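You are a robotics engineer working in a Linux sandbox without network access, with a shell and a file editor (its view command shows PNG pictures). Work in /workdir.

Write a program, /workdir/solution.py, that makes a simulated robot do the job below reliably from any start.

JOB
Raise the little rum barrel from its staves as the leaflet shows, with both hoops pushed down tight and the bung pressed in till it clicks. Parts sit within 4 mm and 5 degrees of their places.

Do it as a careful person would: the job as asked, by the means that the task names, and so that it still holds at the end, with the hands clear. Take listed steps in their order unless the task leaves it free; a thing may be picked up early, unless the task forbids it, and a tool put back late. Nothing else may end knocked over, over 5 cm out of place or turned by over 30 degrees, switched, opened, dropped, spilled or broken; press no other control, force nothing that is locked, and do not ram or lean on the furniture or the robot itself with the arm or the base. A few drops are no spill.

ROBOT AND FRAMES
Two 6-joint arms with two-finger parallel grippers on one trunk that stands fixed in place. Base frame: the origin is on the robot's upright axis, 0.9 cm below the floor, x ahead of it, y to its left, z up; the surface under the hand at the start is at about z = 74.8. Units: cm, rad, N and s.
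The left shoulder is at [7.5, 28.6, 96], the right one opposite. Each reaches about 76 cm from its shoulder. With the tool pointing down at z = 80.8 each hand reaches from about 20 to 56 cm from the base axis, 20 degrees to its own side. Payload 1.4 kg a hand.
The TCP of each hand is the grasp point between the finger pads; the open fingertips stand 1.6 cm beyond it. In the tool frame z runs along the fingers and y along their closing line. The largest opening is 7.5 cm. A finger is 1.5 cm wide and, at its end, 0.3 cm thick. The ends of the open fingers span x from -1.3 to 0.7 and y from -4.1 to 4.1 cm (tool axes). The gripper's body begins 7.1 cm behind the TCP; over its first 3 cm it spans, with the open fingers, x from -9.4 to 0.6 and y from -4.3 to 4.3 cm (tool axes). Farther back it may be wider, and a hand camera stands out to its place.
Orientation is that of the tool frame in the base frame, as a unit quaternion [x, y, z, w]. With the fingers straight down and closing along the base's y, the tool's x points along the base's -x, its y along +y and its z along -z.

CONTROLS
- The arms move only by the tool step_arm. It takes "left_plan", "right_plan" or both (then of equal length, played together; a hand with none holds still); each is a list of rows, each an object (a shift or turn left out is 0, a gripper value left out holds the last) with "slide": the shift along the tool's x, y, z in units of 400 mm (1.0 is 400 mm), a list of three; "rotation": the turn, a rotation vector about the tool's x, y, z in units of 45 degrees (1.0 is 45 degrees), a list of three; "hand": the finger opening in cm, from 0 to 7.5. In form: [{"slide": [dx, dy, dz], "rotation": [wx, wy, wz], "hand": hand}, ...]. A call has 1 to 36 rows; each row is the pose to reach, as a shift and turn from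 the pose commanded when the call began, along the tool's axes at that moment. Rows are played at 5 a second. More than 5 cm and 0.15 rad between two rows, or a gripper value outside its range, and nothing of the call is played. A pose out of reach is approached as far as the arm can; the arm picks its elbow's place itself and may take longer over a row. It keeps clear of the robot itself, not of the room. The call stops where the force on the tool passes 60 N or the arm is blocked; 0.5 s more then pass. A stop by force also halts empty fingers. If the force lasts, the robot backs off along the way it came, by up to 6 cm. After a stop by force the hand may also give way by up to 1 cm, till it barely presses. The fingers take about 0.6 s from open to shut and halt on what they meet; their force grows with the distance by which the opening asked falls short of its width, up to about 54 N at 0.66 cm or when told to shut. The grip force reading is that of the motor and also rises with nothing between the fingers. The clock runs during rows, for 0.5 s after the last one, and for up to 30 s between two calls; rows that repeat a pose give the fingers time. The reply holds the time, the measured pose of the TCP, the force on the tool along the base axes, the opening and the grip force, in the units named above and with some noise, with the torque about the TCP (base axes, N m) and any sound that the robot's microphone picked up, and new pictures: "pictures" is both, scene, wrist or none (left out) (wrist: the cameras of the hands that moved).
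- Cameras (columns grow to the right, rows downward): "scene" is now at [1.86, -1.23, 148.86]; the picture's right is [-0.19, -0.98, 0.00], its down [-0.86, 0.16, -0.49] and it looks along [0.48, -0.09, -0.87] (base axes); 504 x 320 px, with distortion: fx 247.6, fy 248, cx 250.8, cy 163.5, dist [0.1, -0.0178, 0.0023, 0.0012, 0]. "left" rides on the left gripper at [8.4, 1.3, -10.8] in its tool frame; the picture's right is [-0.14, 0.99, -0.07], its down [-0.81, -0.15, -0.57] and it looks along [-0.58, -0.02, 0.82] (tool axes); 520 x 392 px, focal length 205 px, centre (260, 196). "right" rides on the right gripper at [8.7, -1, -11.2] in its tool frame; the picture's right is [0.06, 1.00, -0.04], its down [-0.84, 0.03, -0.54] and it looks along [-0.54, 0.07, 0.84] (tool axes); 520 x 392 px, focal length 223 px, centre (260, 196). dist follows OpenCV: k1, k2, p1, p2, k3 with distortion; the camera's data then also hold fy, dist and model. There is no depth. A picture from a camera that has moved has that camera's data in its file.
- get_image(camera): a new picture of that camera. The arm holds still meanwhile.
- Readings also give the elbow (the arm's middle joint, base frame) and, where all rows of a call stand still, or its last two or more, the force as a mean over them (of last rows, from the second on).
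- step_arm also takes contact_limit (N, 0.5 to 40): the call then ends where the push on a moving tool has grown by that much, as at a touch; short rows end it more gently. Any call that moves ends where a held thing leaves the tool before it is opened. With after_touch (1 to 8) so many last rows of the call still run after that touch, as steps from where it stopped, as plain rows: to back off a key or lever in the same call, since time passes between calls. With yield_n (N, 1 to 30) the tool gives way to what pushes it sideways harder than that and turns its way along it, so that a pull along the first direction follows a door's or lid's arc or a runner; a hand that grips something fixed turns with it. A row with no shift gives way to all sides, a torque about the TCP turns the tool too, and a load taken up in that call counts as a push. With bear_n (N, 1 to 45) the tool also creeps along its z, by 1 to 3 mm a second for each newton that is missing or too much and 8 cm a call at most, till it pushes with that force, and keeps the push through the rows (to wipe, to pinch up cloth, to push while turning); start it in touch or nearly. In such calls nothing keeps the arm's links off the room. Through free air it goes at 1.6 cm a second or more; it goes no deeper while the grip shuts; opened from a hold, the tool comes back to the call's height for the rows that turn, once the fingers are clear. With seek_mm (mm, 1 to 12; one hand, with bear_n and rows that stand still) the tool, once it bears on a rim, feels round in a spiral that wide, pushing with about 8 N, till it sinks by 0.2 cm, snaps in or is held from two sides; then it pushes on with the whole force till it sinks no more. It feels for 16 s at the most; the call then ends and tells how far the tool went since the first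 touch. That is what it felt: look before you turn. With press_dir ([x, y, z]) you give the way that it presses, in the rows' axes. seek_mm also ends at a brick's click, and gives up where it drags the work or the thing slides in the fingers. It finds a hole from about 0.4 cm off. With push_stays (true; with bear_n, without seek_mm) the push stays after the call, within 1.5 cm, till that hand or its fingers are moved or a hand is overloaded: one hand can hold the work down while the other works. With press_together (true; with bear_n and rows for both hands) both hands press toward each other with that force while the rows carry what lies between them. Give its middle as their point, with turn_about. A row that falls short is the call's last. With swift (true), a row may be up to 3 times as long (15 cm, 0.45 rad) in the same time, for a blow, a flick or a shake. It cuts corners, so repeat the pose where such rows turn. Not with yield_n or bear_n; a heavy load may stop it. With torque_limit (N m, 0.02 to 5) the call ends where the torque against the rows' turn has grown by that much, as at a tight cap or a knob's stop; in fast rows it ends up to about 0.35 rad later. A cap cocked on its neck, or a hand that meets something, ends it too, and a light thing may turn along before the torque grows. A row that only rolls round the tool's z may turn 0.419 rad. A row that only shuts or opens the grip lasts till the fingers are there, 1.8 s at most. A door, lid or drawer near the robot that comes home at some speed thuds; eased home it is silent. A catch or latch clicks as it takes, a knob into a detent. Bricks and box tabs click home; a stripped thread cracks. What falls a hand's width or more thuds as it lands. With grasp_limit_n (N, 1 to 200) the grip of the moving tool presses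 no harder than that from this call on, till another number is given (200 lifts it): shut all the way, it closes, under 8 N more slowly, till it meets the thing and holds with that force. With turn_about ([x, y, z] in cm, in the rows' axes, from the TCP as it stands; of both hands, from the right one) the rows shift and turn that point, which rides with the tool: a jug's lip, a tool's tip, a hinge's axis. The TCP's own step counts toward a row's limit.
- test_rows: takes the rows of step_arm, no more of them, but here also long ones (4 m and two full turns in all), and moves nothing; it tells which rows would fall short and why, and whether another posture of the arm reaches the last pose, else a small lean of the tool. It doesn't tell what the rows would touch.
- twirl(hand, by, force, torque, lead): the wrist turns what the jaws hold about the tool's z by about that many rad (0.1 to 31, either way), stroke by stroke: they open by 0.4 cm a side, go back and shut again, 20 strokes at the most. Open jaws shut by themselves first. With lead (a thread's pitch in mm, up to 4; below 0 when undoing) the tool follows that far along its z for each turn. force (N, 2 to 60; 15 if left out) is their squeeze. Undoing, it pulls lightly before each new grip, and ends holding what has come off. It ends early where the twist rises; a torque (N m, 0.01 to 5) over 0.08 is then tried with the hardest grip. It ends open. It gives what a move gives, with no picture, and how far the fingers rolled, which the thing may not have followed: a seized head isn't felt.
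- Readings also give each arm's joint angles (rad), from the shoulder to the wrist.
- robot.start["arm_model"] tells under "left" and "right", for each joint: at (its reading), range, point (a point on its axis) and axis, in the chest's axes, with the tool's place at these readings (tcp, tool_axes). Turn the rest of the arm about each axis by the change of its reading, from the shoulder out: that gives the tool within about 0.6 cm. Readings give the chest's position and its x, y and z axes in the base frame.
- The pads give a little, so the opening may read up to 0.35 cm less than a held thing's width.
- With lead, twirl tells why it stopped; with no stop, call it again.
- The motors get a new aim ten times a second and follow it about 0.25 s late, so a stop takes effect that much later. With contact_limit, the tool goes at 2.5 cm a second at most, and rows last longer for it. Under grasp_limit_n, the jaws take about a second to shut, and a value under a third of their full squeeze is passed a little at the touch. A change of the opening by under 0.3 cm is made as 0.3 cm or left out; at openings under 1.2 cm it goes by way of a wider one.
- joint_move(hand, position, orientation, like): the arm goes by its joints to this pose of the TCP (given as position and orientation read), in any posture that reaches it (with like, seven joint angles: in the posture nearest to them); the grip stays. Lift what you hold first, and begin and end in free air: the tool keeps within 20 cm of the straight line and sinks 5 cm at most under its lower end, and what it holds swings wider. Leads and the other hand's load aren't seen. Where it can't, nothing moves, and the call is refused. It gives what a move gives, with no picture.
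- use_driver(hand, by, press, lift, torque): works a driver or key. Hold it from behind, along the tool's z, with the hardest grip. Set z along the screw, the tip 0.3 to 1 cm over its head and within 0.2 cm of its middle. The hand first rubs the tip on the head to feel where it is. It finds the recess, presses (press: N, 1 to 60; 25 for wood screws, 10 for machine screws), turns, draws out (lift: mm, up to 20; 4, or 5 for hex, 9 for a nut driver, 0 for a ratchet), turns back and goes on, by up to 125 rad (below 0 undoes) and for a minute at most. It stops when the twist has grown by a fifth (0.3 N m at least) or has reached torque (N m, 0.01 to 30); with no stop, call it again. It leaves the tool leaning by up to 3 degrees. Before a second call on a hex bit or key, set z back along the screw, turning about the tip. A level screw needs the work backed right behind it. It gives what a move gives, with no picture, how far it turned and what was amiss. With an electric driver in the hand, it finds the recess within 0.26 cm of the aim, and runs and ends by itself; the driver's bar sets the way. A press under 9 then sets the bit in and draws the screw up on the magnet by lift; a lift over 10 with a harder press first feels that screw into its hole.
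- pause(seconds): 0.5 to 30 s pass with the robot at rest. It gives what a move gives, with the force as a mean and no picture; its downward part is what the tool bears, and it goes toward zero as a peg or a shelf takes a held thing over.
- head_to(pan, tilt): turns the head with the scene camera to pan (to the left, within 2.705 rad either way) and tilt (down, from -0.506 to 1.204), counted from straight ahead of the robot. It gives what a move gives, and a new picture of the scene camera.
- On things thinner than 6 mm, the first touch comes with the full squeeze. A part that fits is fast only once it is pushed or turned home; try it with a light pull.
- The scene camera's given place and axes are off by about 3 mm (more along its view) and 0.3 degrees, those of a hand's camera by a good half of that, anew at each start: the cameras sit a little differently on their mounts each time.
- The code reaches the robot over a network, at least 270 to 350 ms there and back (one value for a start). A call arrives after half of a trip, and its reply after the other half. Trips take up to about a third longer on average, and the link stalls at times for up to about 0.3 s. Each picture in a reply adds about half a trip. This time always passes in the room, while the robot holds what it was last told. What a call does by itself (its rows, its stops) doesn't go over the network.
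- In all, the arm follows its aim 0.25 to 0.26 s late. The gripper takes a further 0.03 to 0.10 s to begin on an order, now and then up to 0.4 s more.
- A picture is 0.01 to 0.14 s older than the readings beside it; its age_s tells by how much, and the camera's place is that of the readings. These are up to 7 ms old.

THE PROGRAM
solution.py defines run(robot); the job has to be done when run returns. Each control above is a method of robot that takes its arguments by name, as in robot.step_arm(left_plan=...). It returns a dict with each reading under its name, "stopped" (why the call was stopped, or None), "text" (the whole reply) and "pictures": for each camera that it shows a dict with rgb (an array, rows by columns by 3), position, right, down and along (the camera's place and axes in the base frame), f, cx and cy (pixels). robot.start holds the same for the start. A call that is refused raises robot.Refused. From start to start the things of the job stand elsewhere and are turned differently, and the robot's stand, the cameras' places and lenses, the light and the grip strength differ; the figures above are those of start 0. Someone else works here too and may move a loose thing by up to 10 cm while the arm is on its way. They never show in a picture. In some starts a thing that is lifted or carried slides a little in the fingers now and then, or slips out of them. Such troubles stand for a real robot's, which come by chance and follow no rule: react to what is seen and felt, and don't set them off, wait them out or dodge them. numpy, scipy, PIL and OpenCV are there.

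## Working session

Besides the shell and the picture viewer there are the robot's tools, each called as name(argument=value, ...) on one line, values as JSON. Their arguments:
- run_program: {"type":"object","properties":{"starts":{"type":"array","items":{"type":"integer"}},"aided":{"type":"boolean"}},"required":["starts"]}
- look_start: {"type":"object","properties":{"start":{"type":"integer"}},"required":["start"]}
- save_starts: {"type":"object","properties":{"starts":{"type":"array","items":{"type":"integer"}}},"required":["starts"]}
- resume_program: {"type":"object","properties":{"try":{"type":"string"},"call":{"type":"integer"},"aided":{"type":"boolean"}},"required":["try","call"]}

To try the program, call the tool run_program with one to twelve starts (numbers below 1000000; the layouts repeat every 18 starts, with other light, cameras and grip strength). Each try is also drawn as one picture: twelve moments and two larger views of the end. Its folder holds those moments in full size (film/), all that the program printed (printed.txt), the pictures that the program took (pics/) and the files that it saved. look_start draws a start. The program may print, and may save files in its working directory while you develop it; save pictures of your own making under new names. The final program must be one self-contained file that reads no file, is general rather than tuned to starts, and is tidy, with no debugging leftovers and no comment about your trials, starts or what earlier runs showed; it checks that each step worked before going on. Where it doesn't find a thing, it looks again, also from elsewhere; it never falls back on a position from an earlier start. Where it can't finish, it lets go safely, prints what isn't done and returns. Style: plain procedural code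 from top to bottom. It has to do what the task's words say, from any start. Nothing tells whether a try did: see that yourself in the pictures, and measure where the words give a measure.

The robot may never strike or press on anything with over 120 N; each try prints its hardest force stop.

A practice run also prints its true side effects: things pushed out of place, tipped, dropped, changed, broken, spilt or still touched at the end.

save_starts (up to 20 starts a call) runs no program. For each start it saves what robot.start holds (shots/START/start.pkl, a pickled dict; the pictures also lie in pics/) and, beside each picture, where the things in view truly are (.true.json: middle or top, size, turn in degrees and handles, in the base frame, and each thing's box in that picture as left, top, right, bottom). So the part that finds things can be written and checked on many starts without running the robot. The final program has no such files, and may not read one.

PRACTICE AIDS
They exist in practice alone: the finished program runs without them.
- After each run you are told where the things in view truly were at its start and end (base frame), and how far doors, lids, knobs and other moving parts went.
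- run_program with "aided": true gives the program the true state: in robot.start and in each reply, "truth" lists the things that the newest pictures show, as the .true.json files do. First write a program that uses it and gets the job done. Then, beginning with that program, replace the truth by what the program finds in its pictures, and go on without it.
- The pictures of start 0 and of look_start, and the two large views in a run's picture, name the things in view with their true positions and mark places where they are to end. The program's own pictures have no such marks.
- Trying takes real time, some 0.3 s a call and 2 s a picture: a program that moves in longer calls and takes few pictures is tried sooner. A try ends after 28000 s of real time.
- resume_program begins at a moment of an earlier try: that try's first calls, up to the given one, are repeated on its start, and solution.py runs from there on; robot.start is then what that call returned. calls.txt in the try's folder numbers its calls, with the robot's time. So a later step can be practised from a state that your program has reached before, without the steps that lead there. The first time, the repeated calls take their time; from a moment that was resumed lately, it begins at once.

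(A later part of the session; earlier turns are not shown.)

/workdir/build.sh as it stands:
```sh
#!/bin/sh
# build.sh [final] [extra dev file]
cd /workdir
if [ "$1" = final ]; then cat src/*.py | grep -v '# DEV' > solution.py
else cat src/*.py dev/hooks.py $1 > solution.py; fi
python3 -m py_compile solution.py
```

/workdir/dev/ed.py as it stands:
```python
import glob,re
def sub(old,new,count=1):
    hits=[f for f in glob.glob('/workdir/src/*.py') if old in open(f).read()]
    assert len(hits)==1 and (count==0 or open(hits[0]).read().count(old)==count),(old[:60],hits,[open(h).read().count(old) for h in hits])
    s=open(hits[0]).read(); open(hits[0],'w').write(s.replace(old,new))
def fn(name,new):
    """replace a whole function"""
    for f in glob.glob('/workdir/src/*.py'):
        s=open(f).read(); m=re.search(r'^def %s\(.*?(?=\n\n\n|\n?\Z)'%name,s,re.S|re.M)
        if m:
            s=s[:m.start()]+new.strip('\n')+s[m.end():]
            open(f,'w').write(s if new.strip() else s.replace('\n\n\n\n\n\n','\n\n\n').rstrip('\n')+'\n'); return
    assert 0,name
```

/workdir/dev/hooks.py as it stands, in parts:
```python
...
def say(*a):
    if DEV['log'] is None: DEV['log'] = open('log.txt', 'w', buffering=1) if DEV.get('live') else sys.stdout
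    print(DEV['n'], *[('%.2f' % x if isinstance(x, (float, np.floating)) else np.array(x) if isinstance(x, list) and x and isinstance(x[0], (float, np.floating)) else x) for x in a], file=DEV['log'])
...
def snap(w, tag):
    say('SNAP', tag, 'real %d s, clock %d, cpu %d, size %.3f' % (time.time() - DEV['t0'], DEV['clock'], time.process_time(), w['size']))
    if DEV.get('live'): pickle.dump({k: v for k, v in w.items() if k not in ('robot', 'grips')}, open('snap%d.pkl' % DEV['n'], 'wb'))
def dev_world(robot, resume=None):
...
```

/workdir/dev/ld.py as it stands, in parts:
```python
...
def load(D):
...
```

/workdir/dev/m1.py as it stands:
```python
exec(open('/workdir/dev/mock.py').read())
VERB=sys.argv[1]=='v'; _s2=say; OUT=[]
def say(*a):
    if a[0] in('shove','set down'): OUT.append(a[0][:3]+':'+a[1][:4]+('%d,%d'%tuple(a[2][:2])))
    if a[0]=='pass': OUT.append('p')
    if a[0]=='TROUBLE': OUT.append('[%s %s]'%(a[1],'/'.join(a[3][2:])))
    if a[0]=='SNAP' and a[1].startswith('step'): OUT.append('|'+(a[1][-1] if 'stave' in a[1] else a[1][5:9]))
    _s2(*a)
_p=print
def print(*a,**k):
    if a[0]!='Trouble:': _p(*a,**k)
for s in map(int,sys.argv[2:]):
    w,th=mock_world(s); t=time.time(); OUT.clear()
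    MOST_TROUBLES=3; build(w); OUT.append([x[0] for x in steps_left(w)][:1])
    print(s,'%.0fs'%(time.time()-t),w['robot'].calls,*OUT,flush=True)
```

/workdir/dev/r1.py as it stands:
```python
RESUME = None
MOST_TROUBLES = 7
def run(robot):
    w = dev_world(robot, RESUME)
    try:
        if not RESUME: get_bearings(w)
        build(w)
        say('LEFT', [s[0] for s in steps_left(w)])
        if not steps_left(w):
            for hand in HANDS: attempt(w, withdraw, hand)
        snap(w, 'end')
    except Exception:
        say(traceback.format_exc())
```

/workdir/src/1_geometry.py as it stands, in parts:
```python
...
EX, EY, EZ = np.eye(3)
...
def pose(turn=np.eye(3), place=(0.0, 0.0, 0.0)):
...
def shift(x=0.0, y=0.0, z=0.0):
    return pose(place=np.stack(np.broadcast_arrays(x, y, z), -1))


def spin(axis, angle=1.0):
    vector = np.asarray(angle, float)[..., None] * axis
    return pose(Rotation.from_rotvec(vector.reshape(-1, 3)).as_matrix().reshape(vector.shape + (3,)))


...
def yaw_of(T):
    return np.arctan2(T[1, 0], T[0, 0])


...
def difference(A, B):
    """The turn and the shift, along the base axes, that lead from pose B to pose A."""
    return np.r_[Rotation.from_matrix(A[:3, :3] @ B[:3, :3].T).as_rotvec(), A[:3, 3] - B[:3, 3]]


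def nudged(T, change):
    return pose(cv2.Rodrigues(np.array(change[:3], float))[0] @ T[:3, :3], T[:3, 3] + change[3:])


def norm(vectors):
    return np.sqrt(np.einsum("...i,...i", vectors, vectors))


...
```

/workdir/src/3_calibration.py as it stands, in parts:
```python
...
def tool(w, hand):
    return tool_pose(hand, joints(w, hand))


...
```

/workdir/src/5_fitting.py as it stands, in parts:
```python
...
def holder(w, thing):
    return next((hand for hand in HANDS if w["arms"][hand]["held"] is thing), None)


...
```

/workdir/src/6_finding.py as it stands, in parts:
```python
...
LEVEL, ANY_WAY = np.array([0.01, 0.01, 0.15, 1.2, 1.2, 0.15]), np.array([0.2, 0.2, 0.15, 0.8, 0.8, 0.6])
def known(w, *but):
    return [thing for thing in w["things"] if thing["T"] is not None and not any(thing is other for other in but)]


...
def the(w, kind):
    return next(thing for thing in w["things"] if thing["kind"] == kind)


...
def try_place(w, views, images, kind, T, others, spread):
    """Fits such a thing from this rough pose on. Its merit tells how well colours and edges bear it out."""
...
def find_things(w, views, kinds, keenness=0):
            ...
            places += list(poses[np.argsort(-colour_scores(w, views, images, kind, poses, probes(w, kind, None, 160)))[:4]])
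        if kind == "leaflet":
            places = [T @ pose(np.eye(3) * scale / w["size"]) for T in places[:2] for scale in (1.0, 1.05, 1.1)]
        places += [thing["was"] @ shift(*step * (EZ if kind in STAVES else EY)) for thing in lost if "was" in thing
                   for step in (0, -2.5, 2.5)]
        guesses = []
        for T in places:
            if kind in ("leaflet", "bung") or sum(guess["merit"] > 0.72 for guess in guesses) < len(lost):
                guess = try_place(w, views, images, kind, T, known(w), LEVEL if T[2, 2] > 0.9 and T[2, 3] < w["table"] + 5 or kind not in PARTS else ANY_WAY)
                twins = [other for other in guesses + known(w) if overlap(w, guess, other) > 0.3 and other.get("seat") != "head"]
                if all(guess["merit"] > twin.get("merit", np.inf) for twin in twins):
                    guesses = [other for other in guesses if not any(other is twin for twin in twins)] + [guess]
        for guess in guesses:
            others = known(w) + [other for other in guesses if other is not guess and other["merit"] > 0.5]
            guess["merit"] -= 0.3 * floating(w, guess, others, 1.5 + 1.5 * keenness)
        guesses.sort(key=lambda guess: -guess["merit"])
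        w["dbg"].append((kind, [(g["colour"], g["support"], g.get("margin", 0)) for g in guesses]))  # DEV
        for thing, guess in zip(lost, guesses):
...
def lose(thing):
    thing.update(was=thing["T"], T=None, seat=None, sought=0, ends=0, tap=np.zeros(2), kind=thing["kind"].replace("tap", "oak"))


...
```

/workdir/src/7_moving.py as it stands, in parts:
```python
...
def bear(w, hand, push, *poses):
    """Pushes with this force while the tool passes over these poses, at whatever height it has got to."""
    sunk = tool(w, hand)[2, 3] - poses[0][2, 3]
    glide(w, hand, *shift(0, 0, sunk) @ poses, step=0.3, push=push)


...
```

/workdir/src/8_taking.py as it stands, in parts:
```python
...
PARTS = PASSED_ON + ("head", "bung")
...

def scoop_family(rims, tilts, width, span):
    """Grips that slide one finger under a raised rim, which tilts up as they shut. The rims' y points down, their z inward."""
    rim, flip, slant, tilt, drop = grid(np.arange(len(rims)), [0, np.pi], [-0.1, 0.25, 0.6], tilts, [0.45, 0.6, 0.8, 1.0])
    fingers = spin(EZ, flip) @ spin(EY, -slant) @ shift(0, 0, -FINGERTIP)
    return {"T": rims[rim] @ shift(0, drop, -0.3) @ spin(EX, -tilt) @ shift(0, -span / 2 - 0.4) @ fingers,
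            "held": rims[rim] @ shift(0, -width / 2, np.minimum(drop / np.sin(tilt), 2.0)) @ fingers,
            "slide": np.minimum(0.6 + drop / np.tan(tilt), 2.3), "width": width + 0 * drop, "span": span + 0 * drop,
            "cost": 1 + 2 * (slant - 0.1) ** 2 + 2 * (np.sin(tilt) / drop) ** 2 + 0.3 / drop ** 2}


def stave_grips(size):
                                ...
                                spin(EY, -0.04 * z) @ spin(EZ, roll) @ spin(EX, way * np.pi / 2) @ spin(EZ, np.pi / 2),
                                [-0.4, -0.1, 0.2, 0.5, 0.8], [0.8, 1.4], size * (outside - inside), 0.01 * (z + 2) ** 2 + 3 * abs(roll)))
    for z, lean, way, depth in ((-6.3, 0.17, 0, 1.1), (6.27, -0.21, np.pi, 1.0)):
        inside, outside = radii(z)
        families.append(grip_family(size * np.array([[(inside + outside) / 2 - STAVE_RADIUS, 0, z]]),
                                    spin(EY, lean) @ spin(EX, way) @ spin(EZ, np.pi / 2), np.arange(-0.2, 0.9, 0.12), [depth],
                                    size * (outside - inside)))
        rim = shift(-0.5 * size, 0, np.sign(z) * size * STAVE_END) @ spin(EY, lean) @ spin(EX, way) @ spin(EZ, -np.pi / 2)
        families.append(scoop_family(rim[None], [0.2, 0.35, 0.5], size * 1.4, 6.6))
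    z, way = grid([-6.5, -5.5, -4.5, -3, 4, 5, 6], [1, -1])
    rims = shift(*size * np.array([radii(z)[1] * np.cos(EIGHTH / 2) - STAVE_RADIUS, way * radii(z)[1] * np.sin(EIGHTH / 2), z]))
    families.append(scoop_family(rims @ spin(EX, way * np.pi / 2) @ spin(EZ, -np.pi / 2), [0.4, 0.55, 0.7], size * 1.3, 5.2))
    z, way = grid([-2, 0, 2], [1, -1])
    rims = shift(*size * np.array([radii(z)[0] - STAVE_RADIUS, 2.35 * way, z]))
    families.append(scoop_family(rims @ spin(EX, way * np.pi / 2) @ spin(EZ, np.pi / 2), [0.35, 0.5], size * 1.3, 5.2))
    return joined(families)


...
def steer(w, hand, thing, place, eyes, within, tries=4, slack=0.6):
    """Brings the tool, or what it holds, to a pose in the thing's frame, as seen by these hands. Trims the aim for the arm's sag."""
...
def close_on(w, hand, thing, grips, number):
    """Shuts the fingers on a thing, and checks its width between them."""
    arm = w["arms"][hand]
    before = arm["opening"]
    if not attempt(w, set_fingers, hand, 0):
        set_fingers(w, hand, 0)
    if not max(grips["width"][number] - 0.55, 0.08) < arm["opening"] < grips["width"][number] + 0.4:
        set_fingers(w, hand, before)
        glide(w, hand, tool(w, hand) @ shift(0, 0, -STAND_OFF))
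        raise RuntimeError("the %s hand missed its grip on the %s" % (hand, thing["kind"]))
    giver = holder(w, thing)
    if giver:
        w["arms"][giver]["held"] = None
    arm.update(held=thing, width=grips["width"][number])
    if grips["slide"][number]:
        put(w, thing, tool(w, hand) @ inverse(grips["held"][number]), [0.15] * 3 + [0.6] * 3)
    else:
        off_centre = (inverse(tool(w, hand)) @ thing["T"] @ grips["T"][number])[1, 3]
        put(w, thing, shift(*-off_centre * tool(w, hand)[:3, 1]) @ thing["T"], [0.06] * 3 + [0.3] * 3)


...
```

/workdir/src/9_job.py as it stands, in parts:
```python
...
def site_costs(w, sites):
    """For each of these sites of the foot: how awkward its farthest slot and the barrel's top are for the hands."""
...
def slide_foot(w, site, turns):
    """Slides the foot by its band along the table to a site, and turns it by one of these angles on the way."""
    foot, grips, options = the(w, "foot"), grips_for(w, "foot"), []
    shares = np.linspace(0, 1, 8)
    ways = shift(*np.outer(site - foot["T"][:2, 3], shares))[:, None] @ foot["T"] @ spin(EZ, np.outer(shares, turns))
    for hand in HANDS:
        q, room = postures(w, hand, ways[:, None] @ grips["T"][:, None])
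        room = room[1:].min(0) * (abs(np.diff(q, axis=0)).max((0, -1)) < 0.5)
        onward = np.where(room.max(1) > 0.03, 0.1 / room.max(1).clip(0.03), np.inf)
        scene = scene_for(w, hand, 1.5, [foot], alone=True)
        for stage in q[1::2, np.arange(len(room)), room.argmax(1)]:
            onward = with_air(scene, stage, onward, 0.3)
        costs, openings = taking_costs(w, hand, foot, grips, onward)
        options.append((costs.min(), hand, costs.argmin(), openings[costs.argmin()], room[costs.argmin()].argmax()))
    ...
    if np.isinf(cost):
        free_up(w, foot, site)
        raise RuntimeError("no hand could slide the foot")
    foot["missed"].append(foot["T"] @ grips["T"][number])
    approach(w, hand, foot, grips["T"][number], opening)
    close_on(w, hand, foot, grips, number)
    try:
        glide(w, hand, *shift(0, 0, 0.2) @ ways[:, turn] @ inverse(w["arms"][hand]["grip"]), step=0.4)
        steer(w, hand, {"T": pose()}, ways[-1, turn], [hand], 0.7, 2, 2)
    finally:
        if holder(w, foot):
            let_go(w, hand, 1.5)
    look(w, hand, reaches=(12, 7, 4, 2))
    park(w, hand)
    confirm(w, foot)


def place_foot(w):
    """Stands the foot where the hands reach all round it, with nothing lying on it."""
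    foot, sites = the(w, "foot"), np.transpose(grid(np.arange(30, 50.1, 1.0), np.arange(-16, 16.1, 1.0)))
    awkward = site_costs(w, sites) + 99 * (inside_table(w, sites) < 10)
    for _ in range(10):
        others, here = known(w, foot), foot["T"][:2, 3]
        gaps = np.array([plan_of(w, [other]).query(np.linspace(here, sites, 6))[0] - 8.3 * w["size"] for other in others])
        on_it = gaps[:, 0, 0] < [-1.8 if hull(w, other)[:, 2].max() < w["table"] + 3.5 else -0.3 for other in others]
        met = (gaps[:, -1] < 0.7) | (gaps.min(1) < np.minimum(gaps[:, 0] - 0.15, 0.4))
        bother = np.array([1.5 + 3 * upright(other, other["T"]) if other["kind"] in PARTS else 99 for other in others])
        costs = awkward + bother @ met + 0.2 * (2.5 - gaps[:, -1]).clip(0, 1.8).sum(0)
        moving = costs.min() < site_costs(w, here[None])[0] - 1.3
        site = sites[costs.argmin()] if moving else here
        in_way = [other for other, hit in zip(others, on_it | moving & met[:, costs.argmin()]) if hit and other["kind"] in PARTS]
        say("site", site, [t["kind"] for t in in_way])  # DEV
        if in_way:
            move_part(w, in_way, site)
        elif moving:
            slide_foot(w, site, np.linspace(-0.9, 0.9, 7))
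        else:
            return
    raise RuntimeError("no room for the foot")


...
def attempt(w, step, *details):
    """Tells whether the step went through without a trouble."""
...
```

View /workdir/pics/m.png

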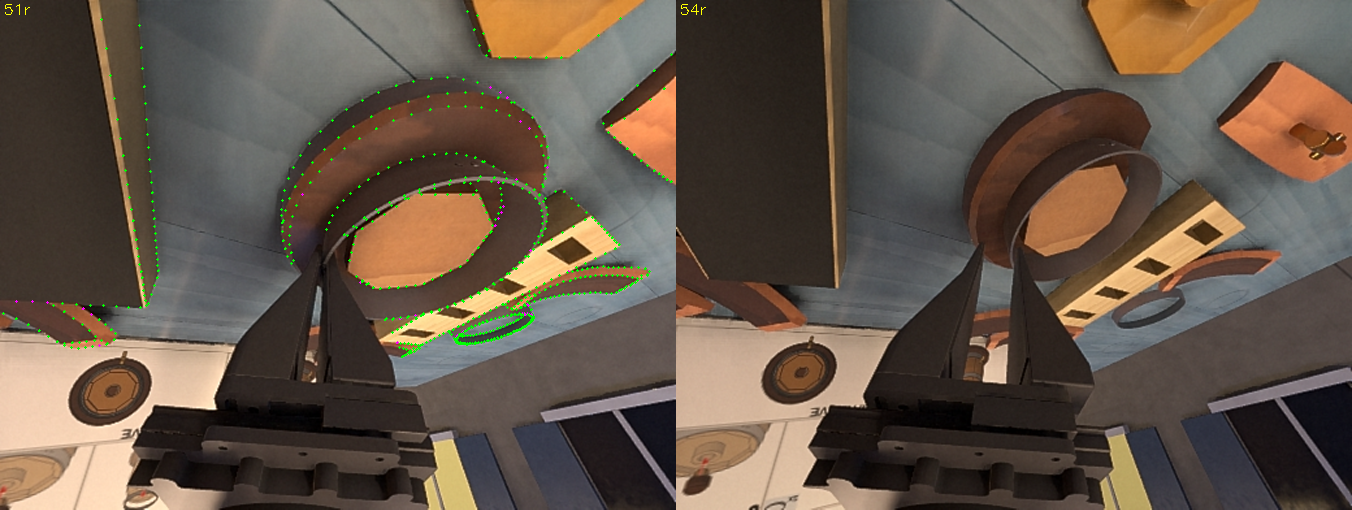

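```bash
cd /workdir && cp -r src src_bak044 && cat src/1_geometry.py | sed -n 1,90p && python3 - <<'E'
exec(open('/workdir/dev/ed.py').read())
sub('''def scoop_family(rims, tilts, width, span):''','''def scoop_family(rims, slants, tilts, width, span):''')
sub('''[0, np.pi], [-0.1, 0.25, 0.6], tilts,''','''[0, np.pi], slants, tilts,''')
sub('''+ 2 * (np.sin(tilt) / drop) ** 2 + 0.3 / drop ** 2}''','''+ 2 * (np.sin(tilt) / drop) ** 2 + 0.3 / drop ** 2 + 2.5 * (tilt > 0.6)}''')
sub('''scoop_family(rim[None], [0.2, 0.35, 0.5],''','''scoop_family(rim[None], [-0.1, 0.25, 0.6], [0.2, 0.35, 0.5],''')
sub('''@ spin(EZ, -np.pi / 2), [0.4, 0.55, 0.7], size * 1.3, 5.2))''','''@ spin(EZ, -np.pi / 2), [-0.1, 0.1, 0.3], [0.4, 0.55, 0.7], size * 1.3, 5.2))''')
sub('''@ spin(EZ, np.pi / 2), [0.35, 0.5], size * 1.3, 5.2))''','''@ spin(EZ, np.pi / 2), [-0.1, 0.1, 0.3], [0.35, 0.5], size * 1.3, 5.2))''')
fn('confirm','''def give_up_on(w, thing, trouble):
    """Ends the step, and drops the belief about where this thing lies."""
    if not holder(w, thing):
        lose(thing)
    raise RuntimeError(trouble)


def confirm(w, thing, least=0.45):
    """Makes sure that the last look bore out the belief about a thing."""
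    if thing["shown"] > 25 and thing["support"] < least:
        give_up_on(w, thing, "the %s is not where it was thought to be" % thing["kind"])
''')
sub('''        raise RuntimeError("the %s hand missed its grip on the %s" % (hand, thing["kind"]))''','''        give_up_on(w, thing, "the %s hand missed its grip on the %s" % (hand, thing["kind"]))''')
E
grep -n "give_up_on" -A3 src/8_taking.py | head -40
```

```text
"""Raises the table barrel: foot, tap stave, oak staves, wide hoop, head, small hoop, bung.

Lengths are in cm and angles in rad. A pose is a 4x4 matrix in the base frame.
"""
import os
import re

os.environ.setdefault("OPENBLAS_NUM_THREADS", "1")

import cv2
import numpy as np
from scipy.sparse.csgraph import dijkstra
from scipy.ndimage import gaussian_filter, minimum_filter1d
from scipy.spatial import cKDTree
from scipy.spatial.distance import cdist
from scipy.spatial.transform import Rotation

HANDS = ("left", "right")
OTHER = {"left": "right", "right": "left"}
SIDE = {"left": -1.0, "right": 1.0}
EX, EY, EZ = np.eye(3)
EIGHTH = np.pi / 4


# ---------------------------------------------------------------- poses

def pose(turn=np.eye(3), place=(0.0, 0.0, 0.0)):
    turn, place = np.asarray(turn), np.asarray(place)
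    T = np.zeros(np.broadcast_shapes(turn.shape[:-2], place.shape[:-1]) + (4, 4))
    T[..., :3, :3] = turn
    T[..., :3, 3] = place
    T[..., 3, 3] = 1
    return T


def shift(x=0.0, y=0.0, z=0.0):
    return pose(place=np.stack(np.broadcast_arrays(x, y, z), -1))


def spin(axis, angle=1.0):
    vector = np.asarray(angle, float)[..., None] * axis
    return pose(Rotation.from_rotvec(vector.reshape(-1, 3)).as_matrix().reshape(vector.shape + (3,)))


def inverse(T):
    turn = np.swapaxes(T[..., :3, :3], -1, -2)
    return pose(turn, -(turn @ T[..., :3, 3:])[..., 0])


def yaw_of(T):
    return np.arctan2(T[1, 0], T[0, 0])


def apply(T, points):
    return np.asarray(points) @ np.swapaxes(T[..., :3, :3], -1, -2) + (T[:3, 3] if T.ndim == 2 else T[..., None, :3, 3])


def difference(A, B):
    """The turn and the shift, along the base axes, that lead from pose B to pose A."""
    return np.r_[Rotation.from_matrix(A[:3, :3] @ B[:3, :3].T).as_rotvec(), A[:3, 3] - B[:3, 3]]


def nudged(T, change):
    return pose(cv2.Rodrigues(np.array(change[:3], float))[0] @ T[:3, :3], T[:3, 3] + change[3:])


def norm(vectors):
    return np.sqrt(np.einsum("...i,...i", vectors, vectors))


def unit(vectors):
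    return vectors / np.maximum(norm(vectors), 1e-9)[..., None]


def dot(a, b):
    return np.einsum("...i,...i", a, b)


def grid(*values):
    return [axis.ravel() for axis in np.meshgrid(*values, indexing="ij")]


# ---------------------------------------------------------------- the arms' kinematics

JOINT_LOW = np.array([-1.3, -1.0, 0.45, -1.536, 0.2, -2.059])
JOINT_HIGH = np.array([1.9, 2.059, 2.8, 1.536, 2.94, 2.059])
UPPER_ARM, FOREARM, ELBOW_BEND, WRIST_LINK = 26.4, 25.224, 0.2402, 7.4
TCP_FROM_WRIST = np.array([4.4, 0.0, 16.63])


176:def give_up_on(w, thing, trouble):
177-    """Ends the step, and drops the belief about where this thing lies."""
178-    if not holder(w, thing):
179-        lose(thing)
--
186:        give_up_on(w, thing, "the %s is not where it was thought to be" % thing["kind"])
187-
188-
189-def close_on(w, hand, thing, grips, number):
--
198:        give_up_on(w, thing, "the %s hand missed its grip on the %s" % (hand, thing["kind"]))
199-    giver = holder(w, thing)
200-    if giver:
201-        w["arms"][giver]["held"] = None
```

```bash
cd /workdir && grep -n "WEIGHTS\b" src/*.py | head -3 && python3 - <<'E'
exec(open('/workdir/dev/ed.py').read())
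sub('''    """Slides the foot by its band along the table to a site, and turns it by one of these angles on the way."""''','''    """Slides the foot by its band to a site, turns it by one of these angles on the way, and leaves it standing level."""''')
sub('''    shares = np.linspace(0, 1, 8)
    ways = shift(*np.outer(site - foot["T"][:2, 3], shares))[:, None] @ foot["T"] @ spin(EZ, np.outer(shares, turns))
''','''    ends = shift(*site, w["table"]) @ spin(EZ, yaw_of(foot["T"]) + np.array(turns))
    ways = np.array([[nudged(foot["T"], share * difference(end, foot["T"])) for end in ends] for share in np.linspace(0, 1, 8)])
''')
sub('''        steer(w, hand, {"T": pose()}, ways[-1, turn], [hand], 0.7, 2, 2)
''','''        steer(w, hand, {"T": pose()}, ends[turn], [hand], 0.7, 2, 2)
        bear(w, hand, -3 * EZ, tool(w, hand))
''')
sub('''        moving = costs.min() < site_costs(w, here[None])[0] - 1.3
''','''        moving = costs.min() < site_costs(w, here[None])[0] - 1.3 or norm(foot["T"][:2, 2]) > 0.06
''')
sub('''                guess = try_place(w, views, images, kind, T, known(w), LEVEL if T[2, 2] > 0.9 and T[2, 3] < w["table"] + 5 or kind not in PARTS else ANY_WAY)
''','''                level = keenness < 1 if kind == "foot" else kind not in PARTS or T[2, 2] > 0.9 and T[2, 3] < w["table"] + 5
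                guess = try_place(w, views, images, kind, T, known(w), LEVEL if level else ANY_WAY)
''')
E
cat > dev/r2.py <<'E'
RESUME = ('044_start82', 56)
def run(robot):
    w = dev_world(robot, RESUME)
    try:
        for k in range(3):
            if attempt(w, recover, 'foot', k+1) and attempt(w, place_foot): break
        say(the(w,'foot')['T'])
        snap(w, 'end')
    except Exception:
        say(traceback.format_exc())
E
./build.sh dev/r2.py
```

```text
src/2_shapes.py:120:WEIGHTS = {"oak stave": 0.5, "tap stave": 0.6, "foot": 4.5, "wide hoop": 0.7, "small hoop": 0.55, "head": 0.4, "bung": 0.1}      # N
src/7_moving.py:141:        return (push + WEIGHTS[arm["held"]["kind"]] * EZ) @ jacobian(hand, q, (T @ arm["grip"])[:3, 3])[3:] / STIFFNESS
```

resume_program(try="044_start82", call=56, aided=true)

```text
start 82: the program ran to its end; ended at 495 s after 150 calls; force stops 0; side effects: none; picture: runs/045_start82/film.png
truly, at the start (base frame, cm): barrel foot middle [49.9, -12.1, 76.8], turned -97.0 degrees; tap stave middle [29.5, 3.6, 77.1], turned 11.0 degrees; oak stave middle [63.7, -3.8, 75.4], turned -151.0 degrees; oak stave middle [65.6, 4.8, 75.4], turned -162.0 degrees; oak stave middle [42.0, 17.9, 75.4], turned -146.0 degrees; oak stave middle [26.3, -32.2, 75.4], turned 80.0 degrees; oak stave middle [61.4, -38.1, 75.6], turned 137.0 degrees; oak stave middle [61.1, -31.4, 75.4], turned -46.0 degrees; oak stave middle [33.2, -50.3, 75.4], turned -65.0 degrees; wide hoop middle [49.7, -43.3, 75.1], turned 90.0 degrees; small hoop middle [54.2, 20.8, 75.0], turned 177.0 degrees; barrel head middle [30.1, -13.8, 75.4], turned -13.0 degrees; barrel bung middle [29.8, -38.9, 75.7], turned 146.0 degrees; bung block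 middle [35.2, -42.2, 75.3], turned -94.0 degrees; stave block middle [46.8, -28.0, 75.8], turned 98.0 degrees; stave block middle [47.2, 3.6, 75.8], turned -90.0 degrees
truly, at the end (base frame, cm): barrel foot middle [43.2, -9.1, 75.6], turned -62.0 degrees; tap stave middle [29.5, 3.6, 77.1], turned 11.0 degrees; oak stave middle [63.7, -3.8, 75.4], turned -151.0 degrees; oak stave middle [65.6, 4.8, 75.4], turned -162.0 degrees; oak stave middle [42.0, 17.9, 75.4], turned -146.0 degrees; oak stave middle [26.3, -32.2, 75.4], turned 80.0 degrees; oak stave middle [61.4, -38.1, 75.6], turned 137.0 degrees; oak stave middle [61.1, -31.4, 75.4], turned -46.0 degrees; oak stave middle [33.2, -50.3, 75.4], turned -65.0 degrees; small hoop middle [54.2, 20.8, 75.0], turned 177.0 degrees; barrel head middle [30.1, -13.8, 75.4], turned -13.0 degrees; stave block middle [46.8, -28.0, 75.8], turned 98.0 degrees; stave block middle [47.2, 3.6, 75.8], turned -90.0 degrees; leaflet middle [79.1, -13.8, 87.5], turned -90.0 degrees
Trouble: the right hand stayed 4.3 cm off its aim
Trouble: the left hand stayed 5.2 cm off its aim
Trouble: the foot is not where it was thought to be
```

```bash
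cd /workdir && grep -v "^[0-9]*      \. " runs/045_start82/log.txt | cut -c1-200; tail -32 runs/045_start82/log.txt | cut -c1-200; python3 - <<'E'
import pickle,glob,numpy as np
np.set_printoptions(precision=2,suppress=True)
for f in sorted(glob.glob('runs/045_start82/looks/*'),key=lambda f:int(f.split('/')[-1][:-4])):
    d=pickle.load(open(f,'rb')); t=d['things'][0]
    print(f.split('/')[-1], t['T'] is not None and (t['T'][:3,3], t['T'][:3,2]), d['table'], t.get('support'))
E
```

```text
121   study t 43 5.8/-3.7 o 18 -18.7/-20.8 o 13 -18.5/-21.5 o 11 -19.7/-21.5 o 12 -20.2/-20.4 o 6 -7.6/-10.8 o 4 -9.3/-10.7 o 0 -6.6/-5.2
121     look llllllllllrrrrrrrrrr oak  91/849 smal 86/1532 tap  91/813 foot 79/4114 stav 96/1169
121 stock foot:79 leaf:0 stav:96 stav:88 head:97 tap :91 oak :83 oak :93 oak :91 oak :89 oak :92 oak :87 oak :59 bung:87 wide:74 smal:86 bung:93
121 site [ 44. -11.] []
121 slide foot [43.28 -9.71] [ 44. -11.] -0.00 right 1.06
124     look r foot 70/318 head 95/79 tap  92/30 stav 75/45 oak  86/87
126     look r foot 68/292 head 95/75 tap  93/33 stav 93/38 oak  91/84
126   steer right miss 0.14 [ 0.09 -0.01  0.1 ] [-0.11  0.02 -0.61] [0. 0. 0.]
128     look r foot 68/269 head 94/73 tap  91/34 stav 91/27 oak  94/82
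128   steer right miss 0.10 [ 0.1  -0.02 -0.02] [-0.07  0.01  0.03] [0. 0. 0.]
132     look r *foot 20/253 head 91/71 tap  86/26 stav 92/37 oak  88/47
132   steer right miss 4.13 [ 2.21  1.51 -2.23] [0.31 1.83 5.48] [ 0.3 -0.3  0.8]
134     look r *foot 16/250 head 91/76 tap  91/28 stav 89/42 oak  86/45
134   steer right miss 4.34 [ 2.49  1.66 -2.37] [ 2.66 -1.08  4.57] [ 0.3 -0.3  0.8]
136 TROUBLE the right hand stayed 4.3 cm off its aim 4 ['attempt', 'place_foot', 'slide_foot', 'steer']
184   study t 61 7.4/-4.2 o 30 -27.1/-30.8 o 19 -26.9/-32.0 o 16 -28.4/-31.9 o 18 -30.0/-28.7 o 11 -14.4/-21.1 o 5 -17.9/-21.2 o 0 -3.3/-2.9
184     look lllllllrrrrrrr oak  91/679 smal 84/1286 tap  93/380 foot 83/1956 stav 93/823
184 stock foot:83 leaf:0 stav:93 stav:91 head:96 tap :93 oak :85 oak :94 oak :91 oak :88 oak :92 oak :85 oak :61 bung:91 wide:72 smal:84 bung:95
184 site [ 44. -11.] []
184 slide foot [43.3  -9.73] [ 44. -11.] 0.90 left 1.34
188     look l foot 75/263 stav 96/100 head 91/44 oak  85/86 oak  91/41
190     look l foot 72/227 stav 95/70 head 89/25 oak  92/62 oak  88/28
190   steer left miss 0.05 [ 0.03  0.02 -0.05] [-0.06 -0.04 -0.12] [0. 0. 0.]
192     look l foot 75/198 stav 96/63 oak  88/28 stav 65/57
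192   steer left miss 0.10 [-0.01  0.04 -0.09] [-0.11  0.01 -0.03] [0. 0. 0.]
197     look l *foot 8/254 stav 84/76 oak  89/28 stav 26/44 smal 86/99
197   steer left miss 5.12 [ 1.92 -2.65 -1.73] [ -6.52  -5.7  -12.64] [-0.3  -0.3   0.79]
199     look l *foot 8/257 stav 95/76 oak  90/29 stav 26/43 smal 86/102
199   steer left miss 5.18 [ 1.92 -2.7  -1.7 ] [ -6.67  -5.86 -12.88] [-0.3 -0.3  0.8]
201 TROUBLE the left hand stayed 5.2 cm off its aim 4 ['attempt', 'place_foot', 'slide_foot', 'steer']
203 site [ 44. -11.] []
203 slide foot [47.03 -9.65] [ 44. -11.] -0.90 right 1.53
206     look r foot 10/324 head 90/29 oak  83/56 stav 71/77 tap  69/91
206 TROUBLE the foot is not where it was thought to be 6 ['attempt', 'place_foot', 'slide_foot', 'approach', 'confirm', 'give_up_on']
206 None
206 SNAP end real 401 s, clock 494, cpu 43, size 0.996
184 stock foot:83 leaf:0 stav:93 stav:91 head:96 tap :93 oak :85 oak :94 oak :91 oak :88 oak :92 oak :85 oak :61 bung:91 wide:72 smal:84 bung:95
184 site [ 44. -11.] []
184 slide foot [43.3  -9.73] [ 44. -11.] 0.90 left 1.34
185      . l [47.04  3.33 84.42] op 2.10 F [-4  2  1] e [-93 -76   1  71  24  -7]
186      . l [44.85 -1.11 81.57] op 2.10 F [-7  2  1] e [-1  0 -6  0 -2  3]
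188     look l foot 75/263 stav 96/100 head 91/44 oak  85/86 oak  91/41
189      . l [45.29 -2.4  78.94] op 2.10 F [-1  2  0] e [-1 -2  1  0  1  2]
190     look l foot 72/227 stav 95/70 head 89/25 oak  92/62 oak  88/28
190   steer left miss 0.05 [ 0.03  0.02 -0.05] [-0.06 -0.04 -0.12] [0. 0. 0.]
191      . l [45.75 -3.39 77.22] op 2.10 F [-2  1  1] e [ 0  0 -1  2  3  1]
192     look l foot 75/198 stav 96/63 oak  88/28 stav 65/57
192   steer left miss 0.10 [-0.01  0.04 -0.09] [-0.11  0.01 -0.03] [0. 0. 0.]
193      . l [45.88 -3.46 77.28] op 0.29 F [-4  3  2] e [ 0  0 -3 -2  1 -6]
194      . l [45.16 -3.8  77.54] op 1.77 F [  8   8 -16] e [ -47   32   34 -182   13 -279]
195      . l [45.1  -3.82 77.59] op 1.83 F [  6  10 -16] e [ -42   43    4 -142   30 -258]
196      . l [45.09 -3.85 77.67] op 1.76 F [ 12   8 -17] e [ -42   39    2 -138   25 -273]
197     look l *foot 8/254 stav 84/76 oak  89/28 stav 26/44 smal 86/99
197   steer left miss 5.12 [ 1.92 -2.65 -1.73] [ -6.52  -5.7  -12.64] [-0.3  -0.3   0.79]
198      . l [45.14 -3.71 77.56] op 1.76 F [ 21   2 -17] e [ -48   60    3 -163   41 -296]
199     look l *foot 8/257 stav 95/76 oak  90/29 stav 26/43 smal 86/102
199   steer left miss 5.18 [ 1.92 -2.7  -1.7 ] [ -6.67  -5.86 -12.88] [-0.3 -0.3  0.8]
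200      . l [42.17 -7.28 81.52] op 3.25 F [ 1 -3 -2] e [  7 -19 -10 -54 -18   6]
201      . l [40.81 -6.52 84.47] op 3.25 F [ 1  1 -2] e [-1 -1 12 -8  0  1]
201 TROUBLE the left hand stayed 5.2 cm off its aim 4 ['attempt', 'place_foot', 'slide_foot', 'steer']
202      . l [ 32.69  42.72 106.51] op 3.25 F [1 1 0] e [-1 -1 -4  5 -6  1]
203 site [ 44. -11.] []
203 slide foot [47.03 -9.65] [ 44. -11.] -0.90 right 1.53
204      . r [ 51.43 -14.66  82.57] op 2.10 F [-8 -1  0] e [ 3 -7  6 -9 -3  7]
206     look r foot 10/324 head 90/29 oak  83/56 stav 71/77 tap  69/91
206 TROUBLE the foot is not where it was thought to be 6 ['attempt', 'place_foot', 'slide_foot', 'approach', 'confirm', 'give_up_on']
206 None
206 SNAP end real 401 s, clock 494, cpu 43, size 0.996
121.pkl (array([43.28, -9.71, 73.25]), array([-0.11,  0.19,  0.98])) 74.23428618781838 0.7908610974307664
124.pkl (array([43.28, -9.74, 73.26]), array([-0.11,  0.19,  0.98])) 74.23428618781838 0.7060835359320676
126.pkl (array([43.27, -9.73, 73.27]), array([-0.11,  0.19,  0.98])) 74.23428618781838 0.682195398560901
128.pkl (array([43.27, -9.72, 73.27]), array([-0.11,  0.19,  0.98])) 74.23428618781838 0.6876623670987246
132.pkl (array([43.17, -8.45, 72.  ]), array([0.01, 0.03, 1.  ])) 74.23428618781838 0.2099734336770461
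134.pkl (array([43.1 , -8.14, 71.86]), array([ 0.04, -0.03,  1.  ])) 74.23428618781838 0.16966697582167156
184.pkl (array([43.3 , -9.73, 73.24]), array([-0.11,  0.19,  0.98])) 74.23428618781838 0.8381866358709716
188.pkl (array([43.29, -9.68, 73.28]), array([-0.11,  0.19,  0.98])) 74.23428618781838 0.7576568083993801
190.pkl (array([43.29, -9.68, 73.28]), array([-0.11,  0.19,  0.98])) 74.23428618781838 0.729766944586608
192.pkl (array([43.29, -9.68, 73.27]), array([-0.11,  0.19,  0.98])) 74.23428618781838 0.7517142966201361
197.pkl (array([46.97, -9.64, 72.51]), array([-0.14, -0.06,  0.99])) 74.23428618781838 0.08414882991155162
199.pkl (array([47.03, -9.65, 72.54]), array([-0.14, -0.06,  0.99])) 74.23428618781838 0.08902282312088687
206.pkl (array([46.92, -9.64, 72.43]), array([-0.13, -0.03,  0.99])) 74.23428618781838 0.10573965295889493
```

```bash
cd /workdir && python3 - <<'E'
exec(open('/workdir/dev/ed.py').read())
sub(''' - 1.3 or norm(foot["T"][:2, 2]) > 0.06
''',''' - 1.3
''')
sub('''    """Slides the foot by its band to a site, turns it by one of these angles on the way, and leaves it standing level."""''','''    """Slides the foot by its band along the table to a site, and turns it by one of these angles on the way."""''')
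sub('''    ends = shift(*site, w["table"]) @ spin(EZ, yaw_of(foot["T"]) + np.array(turns))
    ways = np.array([[nudged(foot["T"], share * difference(end, foot["T"])) for end in ends] for share in np.linspace(0, 1, 8)])
''','''    shares = np.linspace(0, 1, 8)
    ways = shift(*np.outer(site - foot["T"][:2, 3], shares))[:, None] @ foot["T"] @ spin(EZ, np.outer(shares, turns))
''')
sub('''ends[turn], [hand], 0.7''','''ways[-1, turn], [hand], 0.7''')
E
./build.sh dev/r1.py; cat dev/all.sh; timeout 575 sh dev/all.sh dev/m1.py q 2>&1 | tail -40
```

```text
cd /workdir; python3 $1 $2 0 1 2 3 4 5 6 7 8 > /tmp/a.txt 2>&1 & python3 $1 $2 9 10 11 12 13 14 15 16 17 >/tmp/b.txt 2>&1; wait; cat /tmp/a.txt /tmp/b.txt
0 58s 472 |foot p p set:oak 34,-43 p set:tap 33,11 set:head48,40 |1 p |2 p |3 p |4 p p |5 p |6 p p |7 p p |8 p |wide [push_down() takes 4 positional arguments but 5 were given press] |wide [push_down() takes 4 positional arguments but 5 were given press] |wide [push_down() takes 4 positional arguments but 5 were given press] |wide [push_down() takes 4 positional arguments but 5 were given press] ['wide hoop']
1 64s 504 |foot set:oak 55,-47 p set:oak 46,43 |1 p |2 p |3 p |4 p |5 p |6 p p p p p p [no hand can bring the oak stave to its place bring/fetch] |6 p p p |7 p p |8 p |wide [push_down() takes 4 positional arguments but 5 were given press] |wide [push_down() takes 4 positional arguments but 5 were given press] |wide [push_down() takes 4 positional arguments but 5 were given press] |wide [push_down() takes 4 positional arguments but 5 were given press] ['wide hoop']
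2 49s 428 |foot p set:tap 55,-30 set:head42,43 |1 p |2 p |3 p |4 p |5 p |6 p p |7 p p |8 p |wide [push_down() takes 4 positional arguments but 5 were given press] |wide [push_down() takes 4 positional arguments but 5 were given press] |wide [push_down() takes 4 positional arguments but 5 were given press] |wide [push_down() takes 4 positional arguments but 5 were given press] ['wide hoop']
3 47s 389 |foot set:oak 34,-42 |1 |2 |3 p |4 p p |5 p p |6 p p |7 p |8 p |wide [push_down() takes 4 positional arguments but 5 were given press] |wide [push_down() takes 4 positional arguments but 5 were given press] |wide [push_down() takes 4 positional arguments but 5 were given press] |wide [push_down() takes 4 positional arguments but 5 were given press] ['wide hoop']
4 50s 423 |foot p set:oak 40,-32 |1 p |2 p |3 p |4 p |5 p p |6 p p |7 p p |8 p p |wide [push_down() takes 4 positional arguments but 5 were given press] |wide [push_down() takes 4 positional arguments but 5 were given press] |wide [push_down() takes 4 positional arguments but 5 were given press] |wide [push_down() takes 4 positional arguments but 5 were given press] ['wide hoop']
5 48s 453 |foot set:oak 38,-45 set:oak 51,-22 |1 p p p p p |2 p |3 p p |4 p p |5 p |6 p |7 p |8 p |wide [push_down() takes 4 positional arguments but 5 were given press] |wide [push_down() takes 4 positional arguments but 5 were given press] |wide [push_down() takes 4 positional arguments but 5 were given press] |wide [push_down() takes 4 positional arguments but 5 were given press] ['wide hoop']
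6 54s 430 |foot set:tap 41,44 set:head47,-46 p set:oak 27,20 |1 p |2 p p |3 p |4 p |5 p |6 p |7 p |8 p p |wide [push_down() takes 4 positional arguments but 5 were given press] |wide [push_down() takes 4 positional arguments but 5 were given press] |wide [push_down() takes 4 positional arguments but 5 were given press] |wide [push_down() takes 4 positional arguments but 5 were given press] ['wide hoop']
7 49s 430 |foot set:head41,-47 set:oak 40,38 |1 p |2 p |3 p p |4 p |5 p p |6 p p |7 sho:oak 67,6 [no hand could take the oak stave as it lay bring/fetch] |7 p |8 p |wide [push_down() takes 4 positional arguments but 5 were given press] |wide [push_down() takes 4 positional arguments but 5 were given press] |wide [push_down() takes 4 positional arguments but 5 were given press] |wide [push_down() takes 4 positional arguments but 5 were given press] ['wide hoop']
8 48s 420 |foot set:oak 48,-34 set:head32,47 sho:oak 67,4 |1 p |2 p |3 p |4 p |5 p |6 p |7 p p |8 p p |wide [push_down() takes 4 positional arguments but 5 were given press] |wide [push_down() takes 4 positional arguments but 5 were given press] |wide [push_down() takes 4 positional arguments but 5 were given press] |wide [push_down() takes 4 positional arguments but 5 were given press] ['wide hoop']
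9 45s 451 |foot set:head26,47 |1 p p |2 p |3 p p |4 p p |5 p p |6 p p |7 p |8 p p |wide [push_down() takes 4 positional arguments but 5 were given press] |wide [push_down() takes 4 positional arguments but 5 were given press] |wide [push_down() takes 4 positional arguments but 5 were given press] |wide [push_down() takes 4 positional arguments but 5 were given press] ['wide hoop']
10 60s 446 |foot p p set:oak 46,33 p set:oak 34,34 |1 p |2 p |3 p |4 p |5 p p |6 p |7 p |8 p p |wide [push_down() takes 4 positional arguments but 5 were given press] |wide [push_down() takes 4 positional arguments but 5 were given press] |wide [push_down() takes 4 positional arguments but 5 were given press] |wide [push_down() takes 4 positional arguments but 5 were given press] ['wide hoop']
11 42s 378 |foot set:head33,40 |1 |2 |3 p |4 p p p |5 p |6 p |7 |8 p p |wide [push_down() takes 4 positional arguments but 5 were given press] |wide [push_down() takes 4 positional arguments but 5 were given press] |wide [push_down() takes 4 positional arguments but 5 were given press] |wide [push_down() takes 4 positional arguments but 5 were given press] ['wide hoop']
12 48s 398 |foot set:head46,44 p set:oak 44,34 |1 p |2 p |3 p |4 p |5 p |6 p |7 p |8 p |wide [push_down() takes 4 positional arguments but 5 were given press] |wide [push_down() takes 4 positional arguments but 5 were given press] |wide [push_down() takes 4 positional arguments but 5 were given press] |wide [push_down() takes 4 positional arguments but 5 were given press] ['wide hoop']
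13 54s 461 |foot set:head32,0 |1 p |2 p |3 p p |4 p |5 p |6 p p p p |7 p p |8 p p p |wide [push_down() takes 4 positional arguments but 5 were given press] |wide [push_down() takes 4 positional arguments but 5 were given press] |wide [push_down() takes 4 positional arguments but 5 were given press] |wide [push_down() takes 4 positional arguments but 5 were given press] ['wide hoop']
14 66s 461 |foot sho:head32,0 set:head40,-47 set:oak 37,42 set:oak 33,21 |1 p p |2 p |3 p p p |4 p p p |5 p |6 p |7 |8 p p |wide [push_down() takes 4 positional arguments but 5 were given press] |wide [push_down() takes 4 positional arguments but 5 were given press] |wide [push_down() takes 4 positional arguments but 5 were given press] |wide [push_down() takes 4 positional arguments but 5 were given press] ['wide hoop']
15 46s 424 |foot |1 p |2 p |3 p |4 p |5 p p p |6 p p p p |7 p p |8 p p |wide [push_down() takes 4 positional arguments but 5 were given press] |wide [push_down() takes 4 positional arguments but 5 were given press] |wide [push_down() takes 4 positional arguments but 5 were given press] |wide [push_down() takes 4 positional arguments but 5 were given press] ['wide hoop']
16 47s 376 |foot |1 p |2 p p |3 |4 |5 p |6 p p |7 p p |8 p p |wide [push_down() takes 4 positional arguments but 5 were given press] |wide [push_down() takes 4 positional arguments but 5 were given press] |wide [push_down() takes 4 positional arguments but 5 were given press] |wide [push_down() takes 4 positional arguments but 5 were given press] ['wide hoop']
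17 51s 417 |foot set:oak 45,-43 set:head36,41 |1 p |2 p p |3 |4 p |5 p |6 p p |7 p |8 p p |wide [push_down() takes 4 positional arguments but 5 were given press] |wide [push_down() takes 4 positional arguments but 5 were given press] |wide [push_down() takes 4 positional arguments but 5 were given press] |wide [push_down() takes 4 positional arguments but 5 were given press] ['wide hoop']
```

```bash
cd /workdir && grep -n "def push_down" dev/mock.py && sed -i 's/def push_down(w, *hand, *T, *force)/def push_down(w,hand,T,force,sway=0)/' dev/mock.py && grep -n "def push_down" dev/mock.py && python3 dev/m1.py q 3 && ./build.sh dev/r1.py && df -h . | tail -1 && du -sh runs
```

```text
42:def push_down(w,hand,T,f): w['clicked']=True
42:def push_down(w,hand,T,f): w['clicked']=True
3 43s 389 |foot set:oak 34,-42 |1 |2 |3 p |4 p p |5 p p |6 p p |7 p |8 p |wide [push_down() takes 4 positional arguments but 5 were given press] |wide [push_down() takes 4 positional arguments but 5 were given press] |wide [push_down() takes 4 positional arguments but 5 were given press] |wide [push_down() takes 4 positional arguments but 5 were given press] ['wide hoop']
/dev/vda        252G   19G   63G  23% /
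14G	runs
```

```bash
cd /workdir && sed -i 's/def push_down(w,hand,T,f):/def push_down(w,hand,T,f,sway=0):/' dev/mock.py && python3 dev/m1.py q 3 && ./build.sh dev/r1.py
```

```text
3 59s 484 |foot set:oak 34,-42 |1 |2 |3 p |4 p p |5 p p |6 p p |7 p |8 p |wide |head |smal |bung []
```

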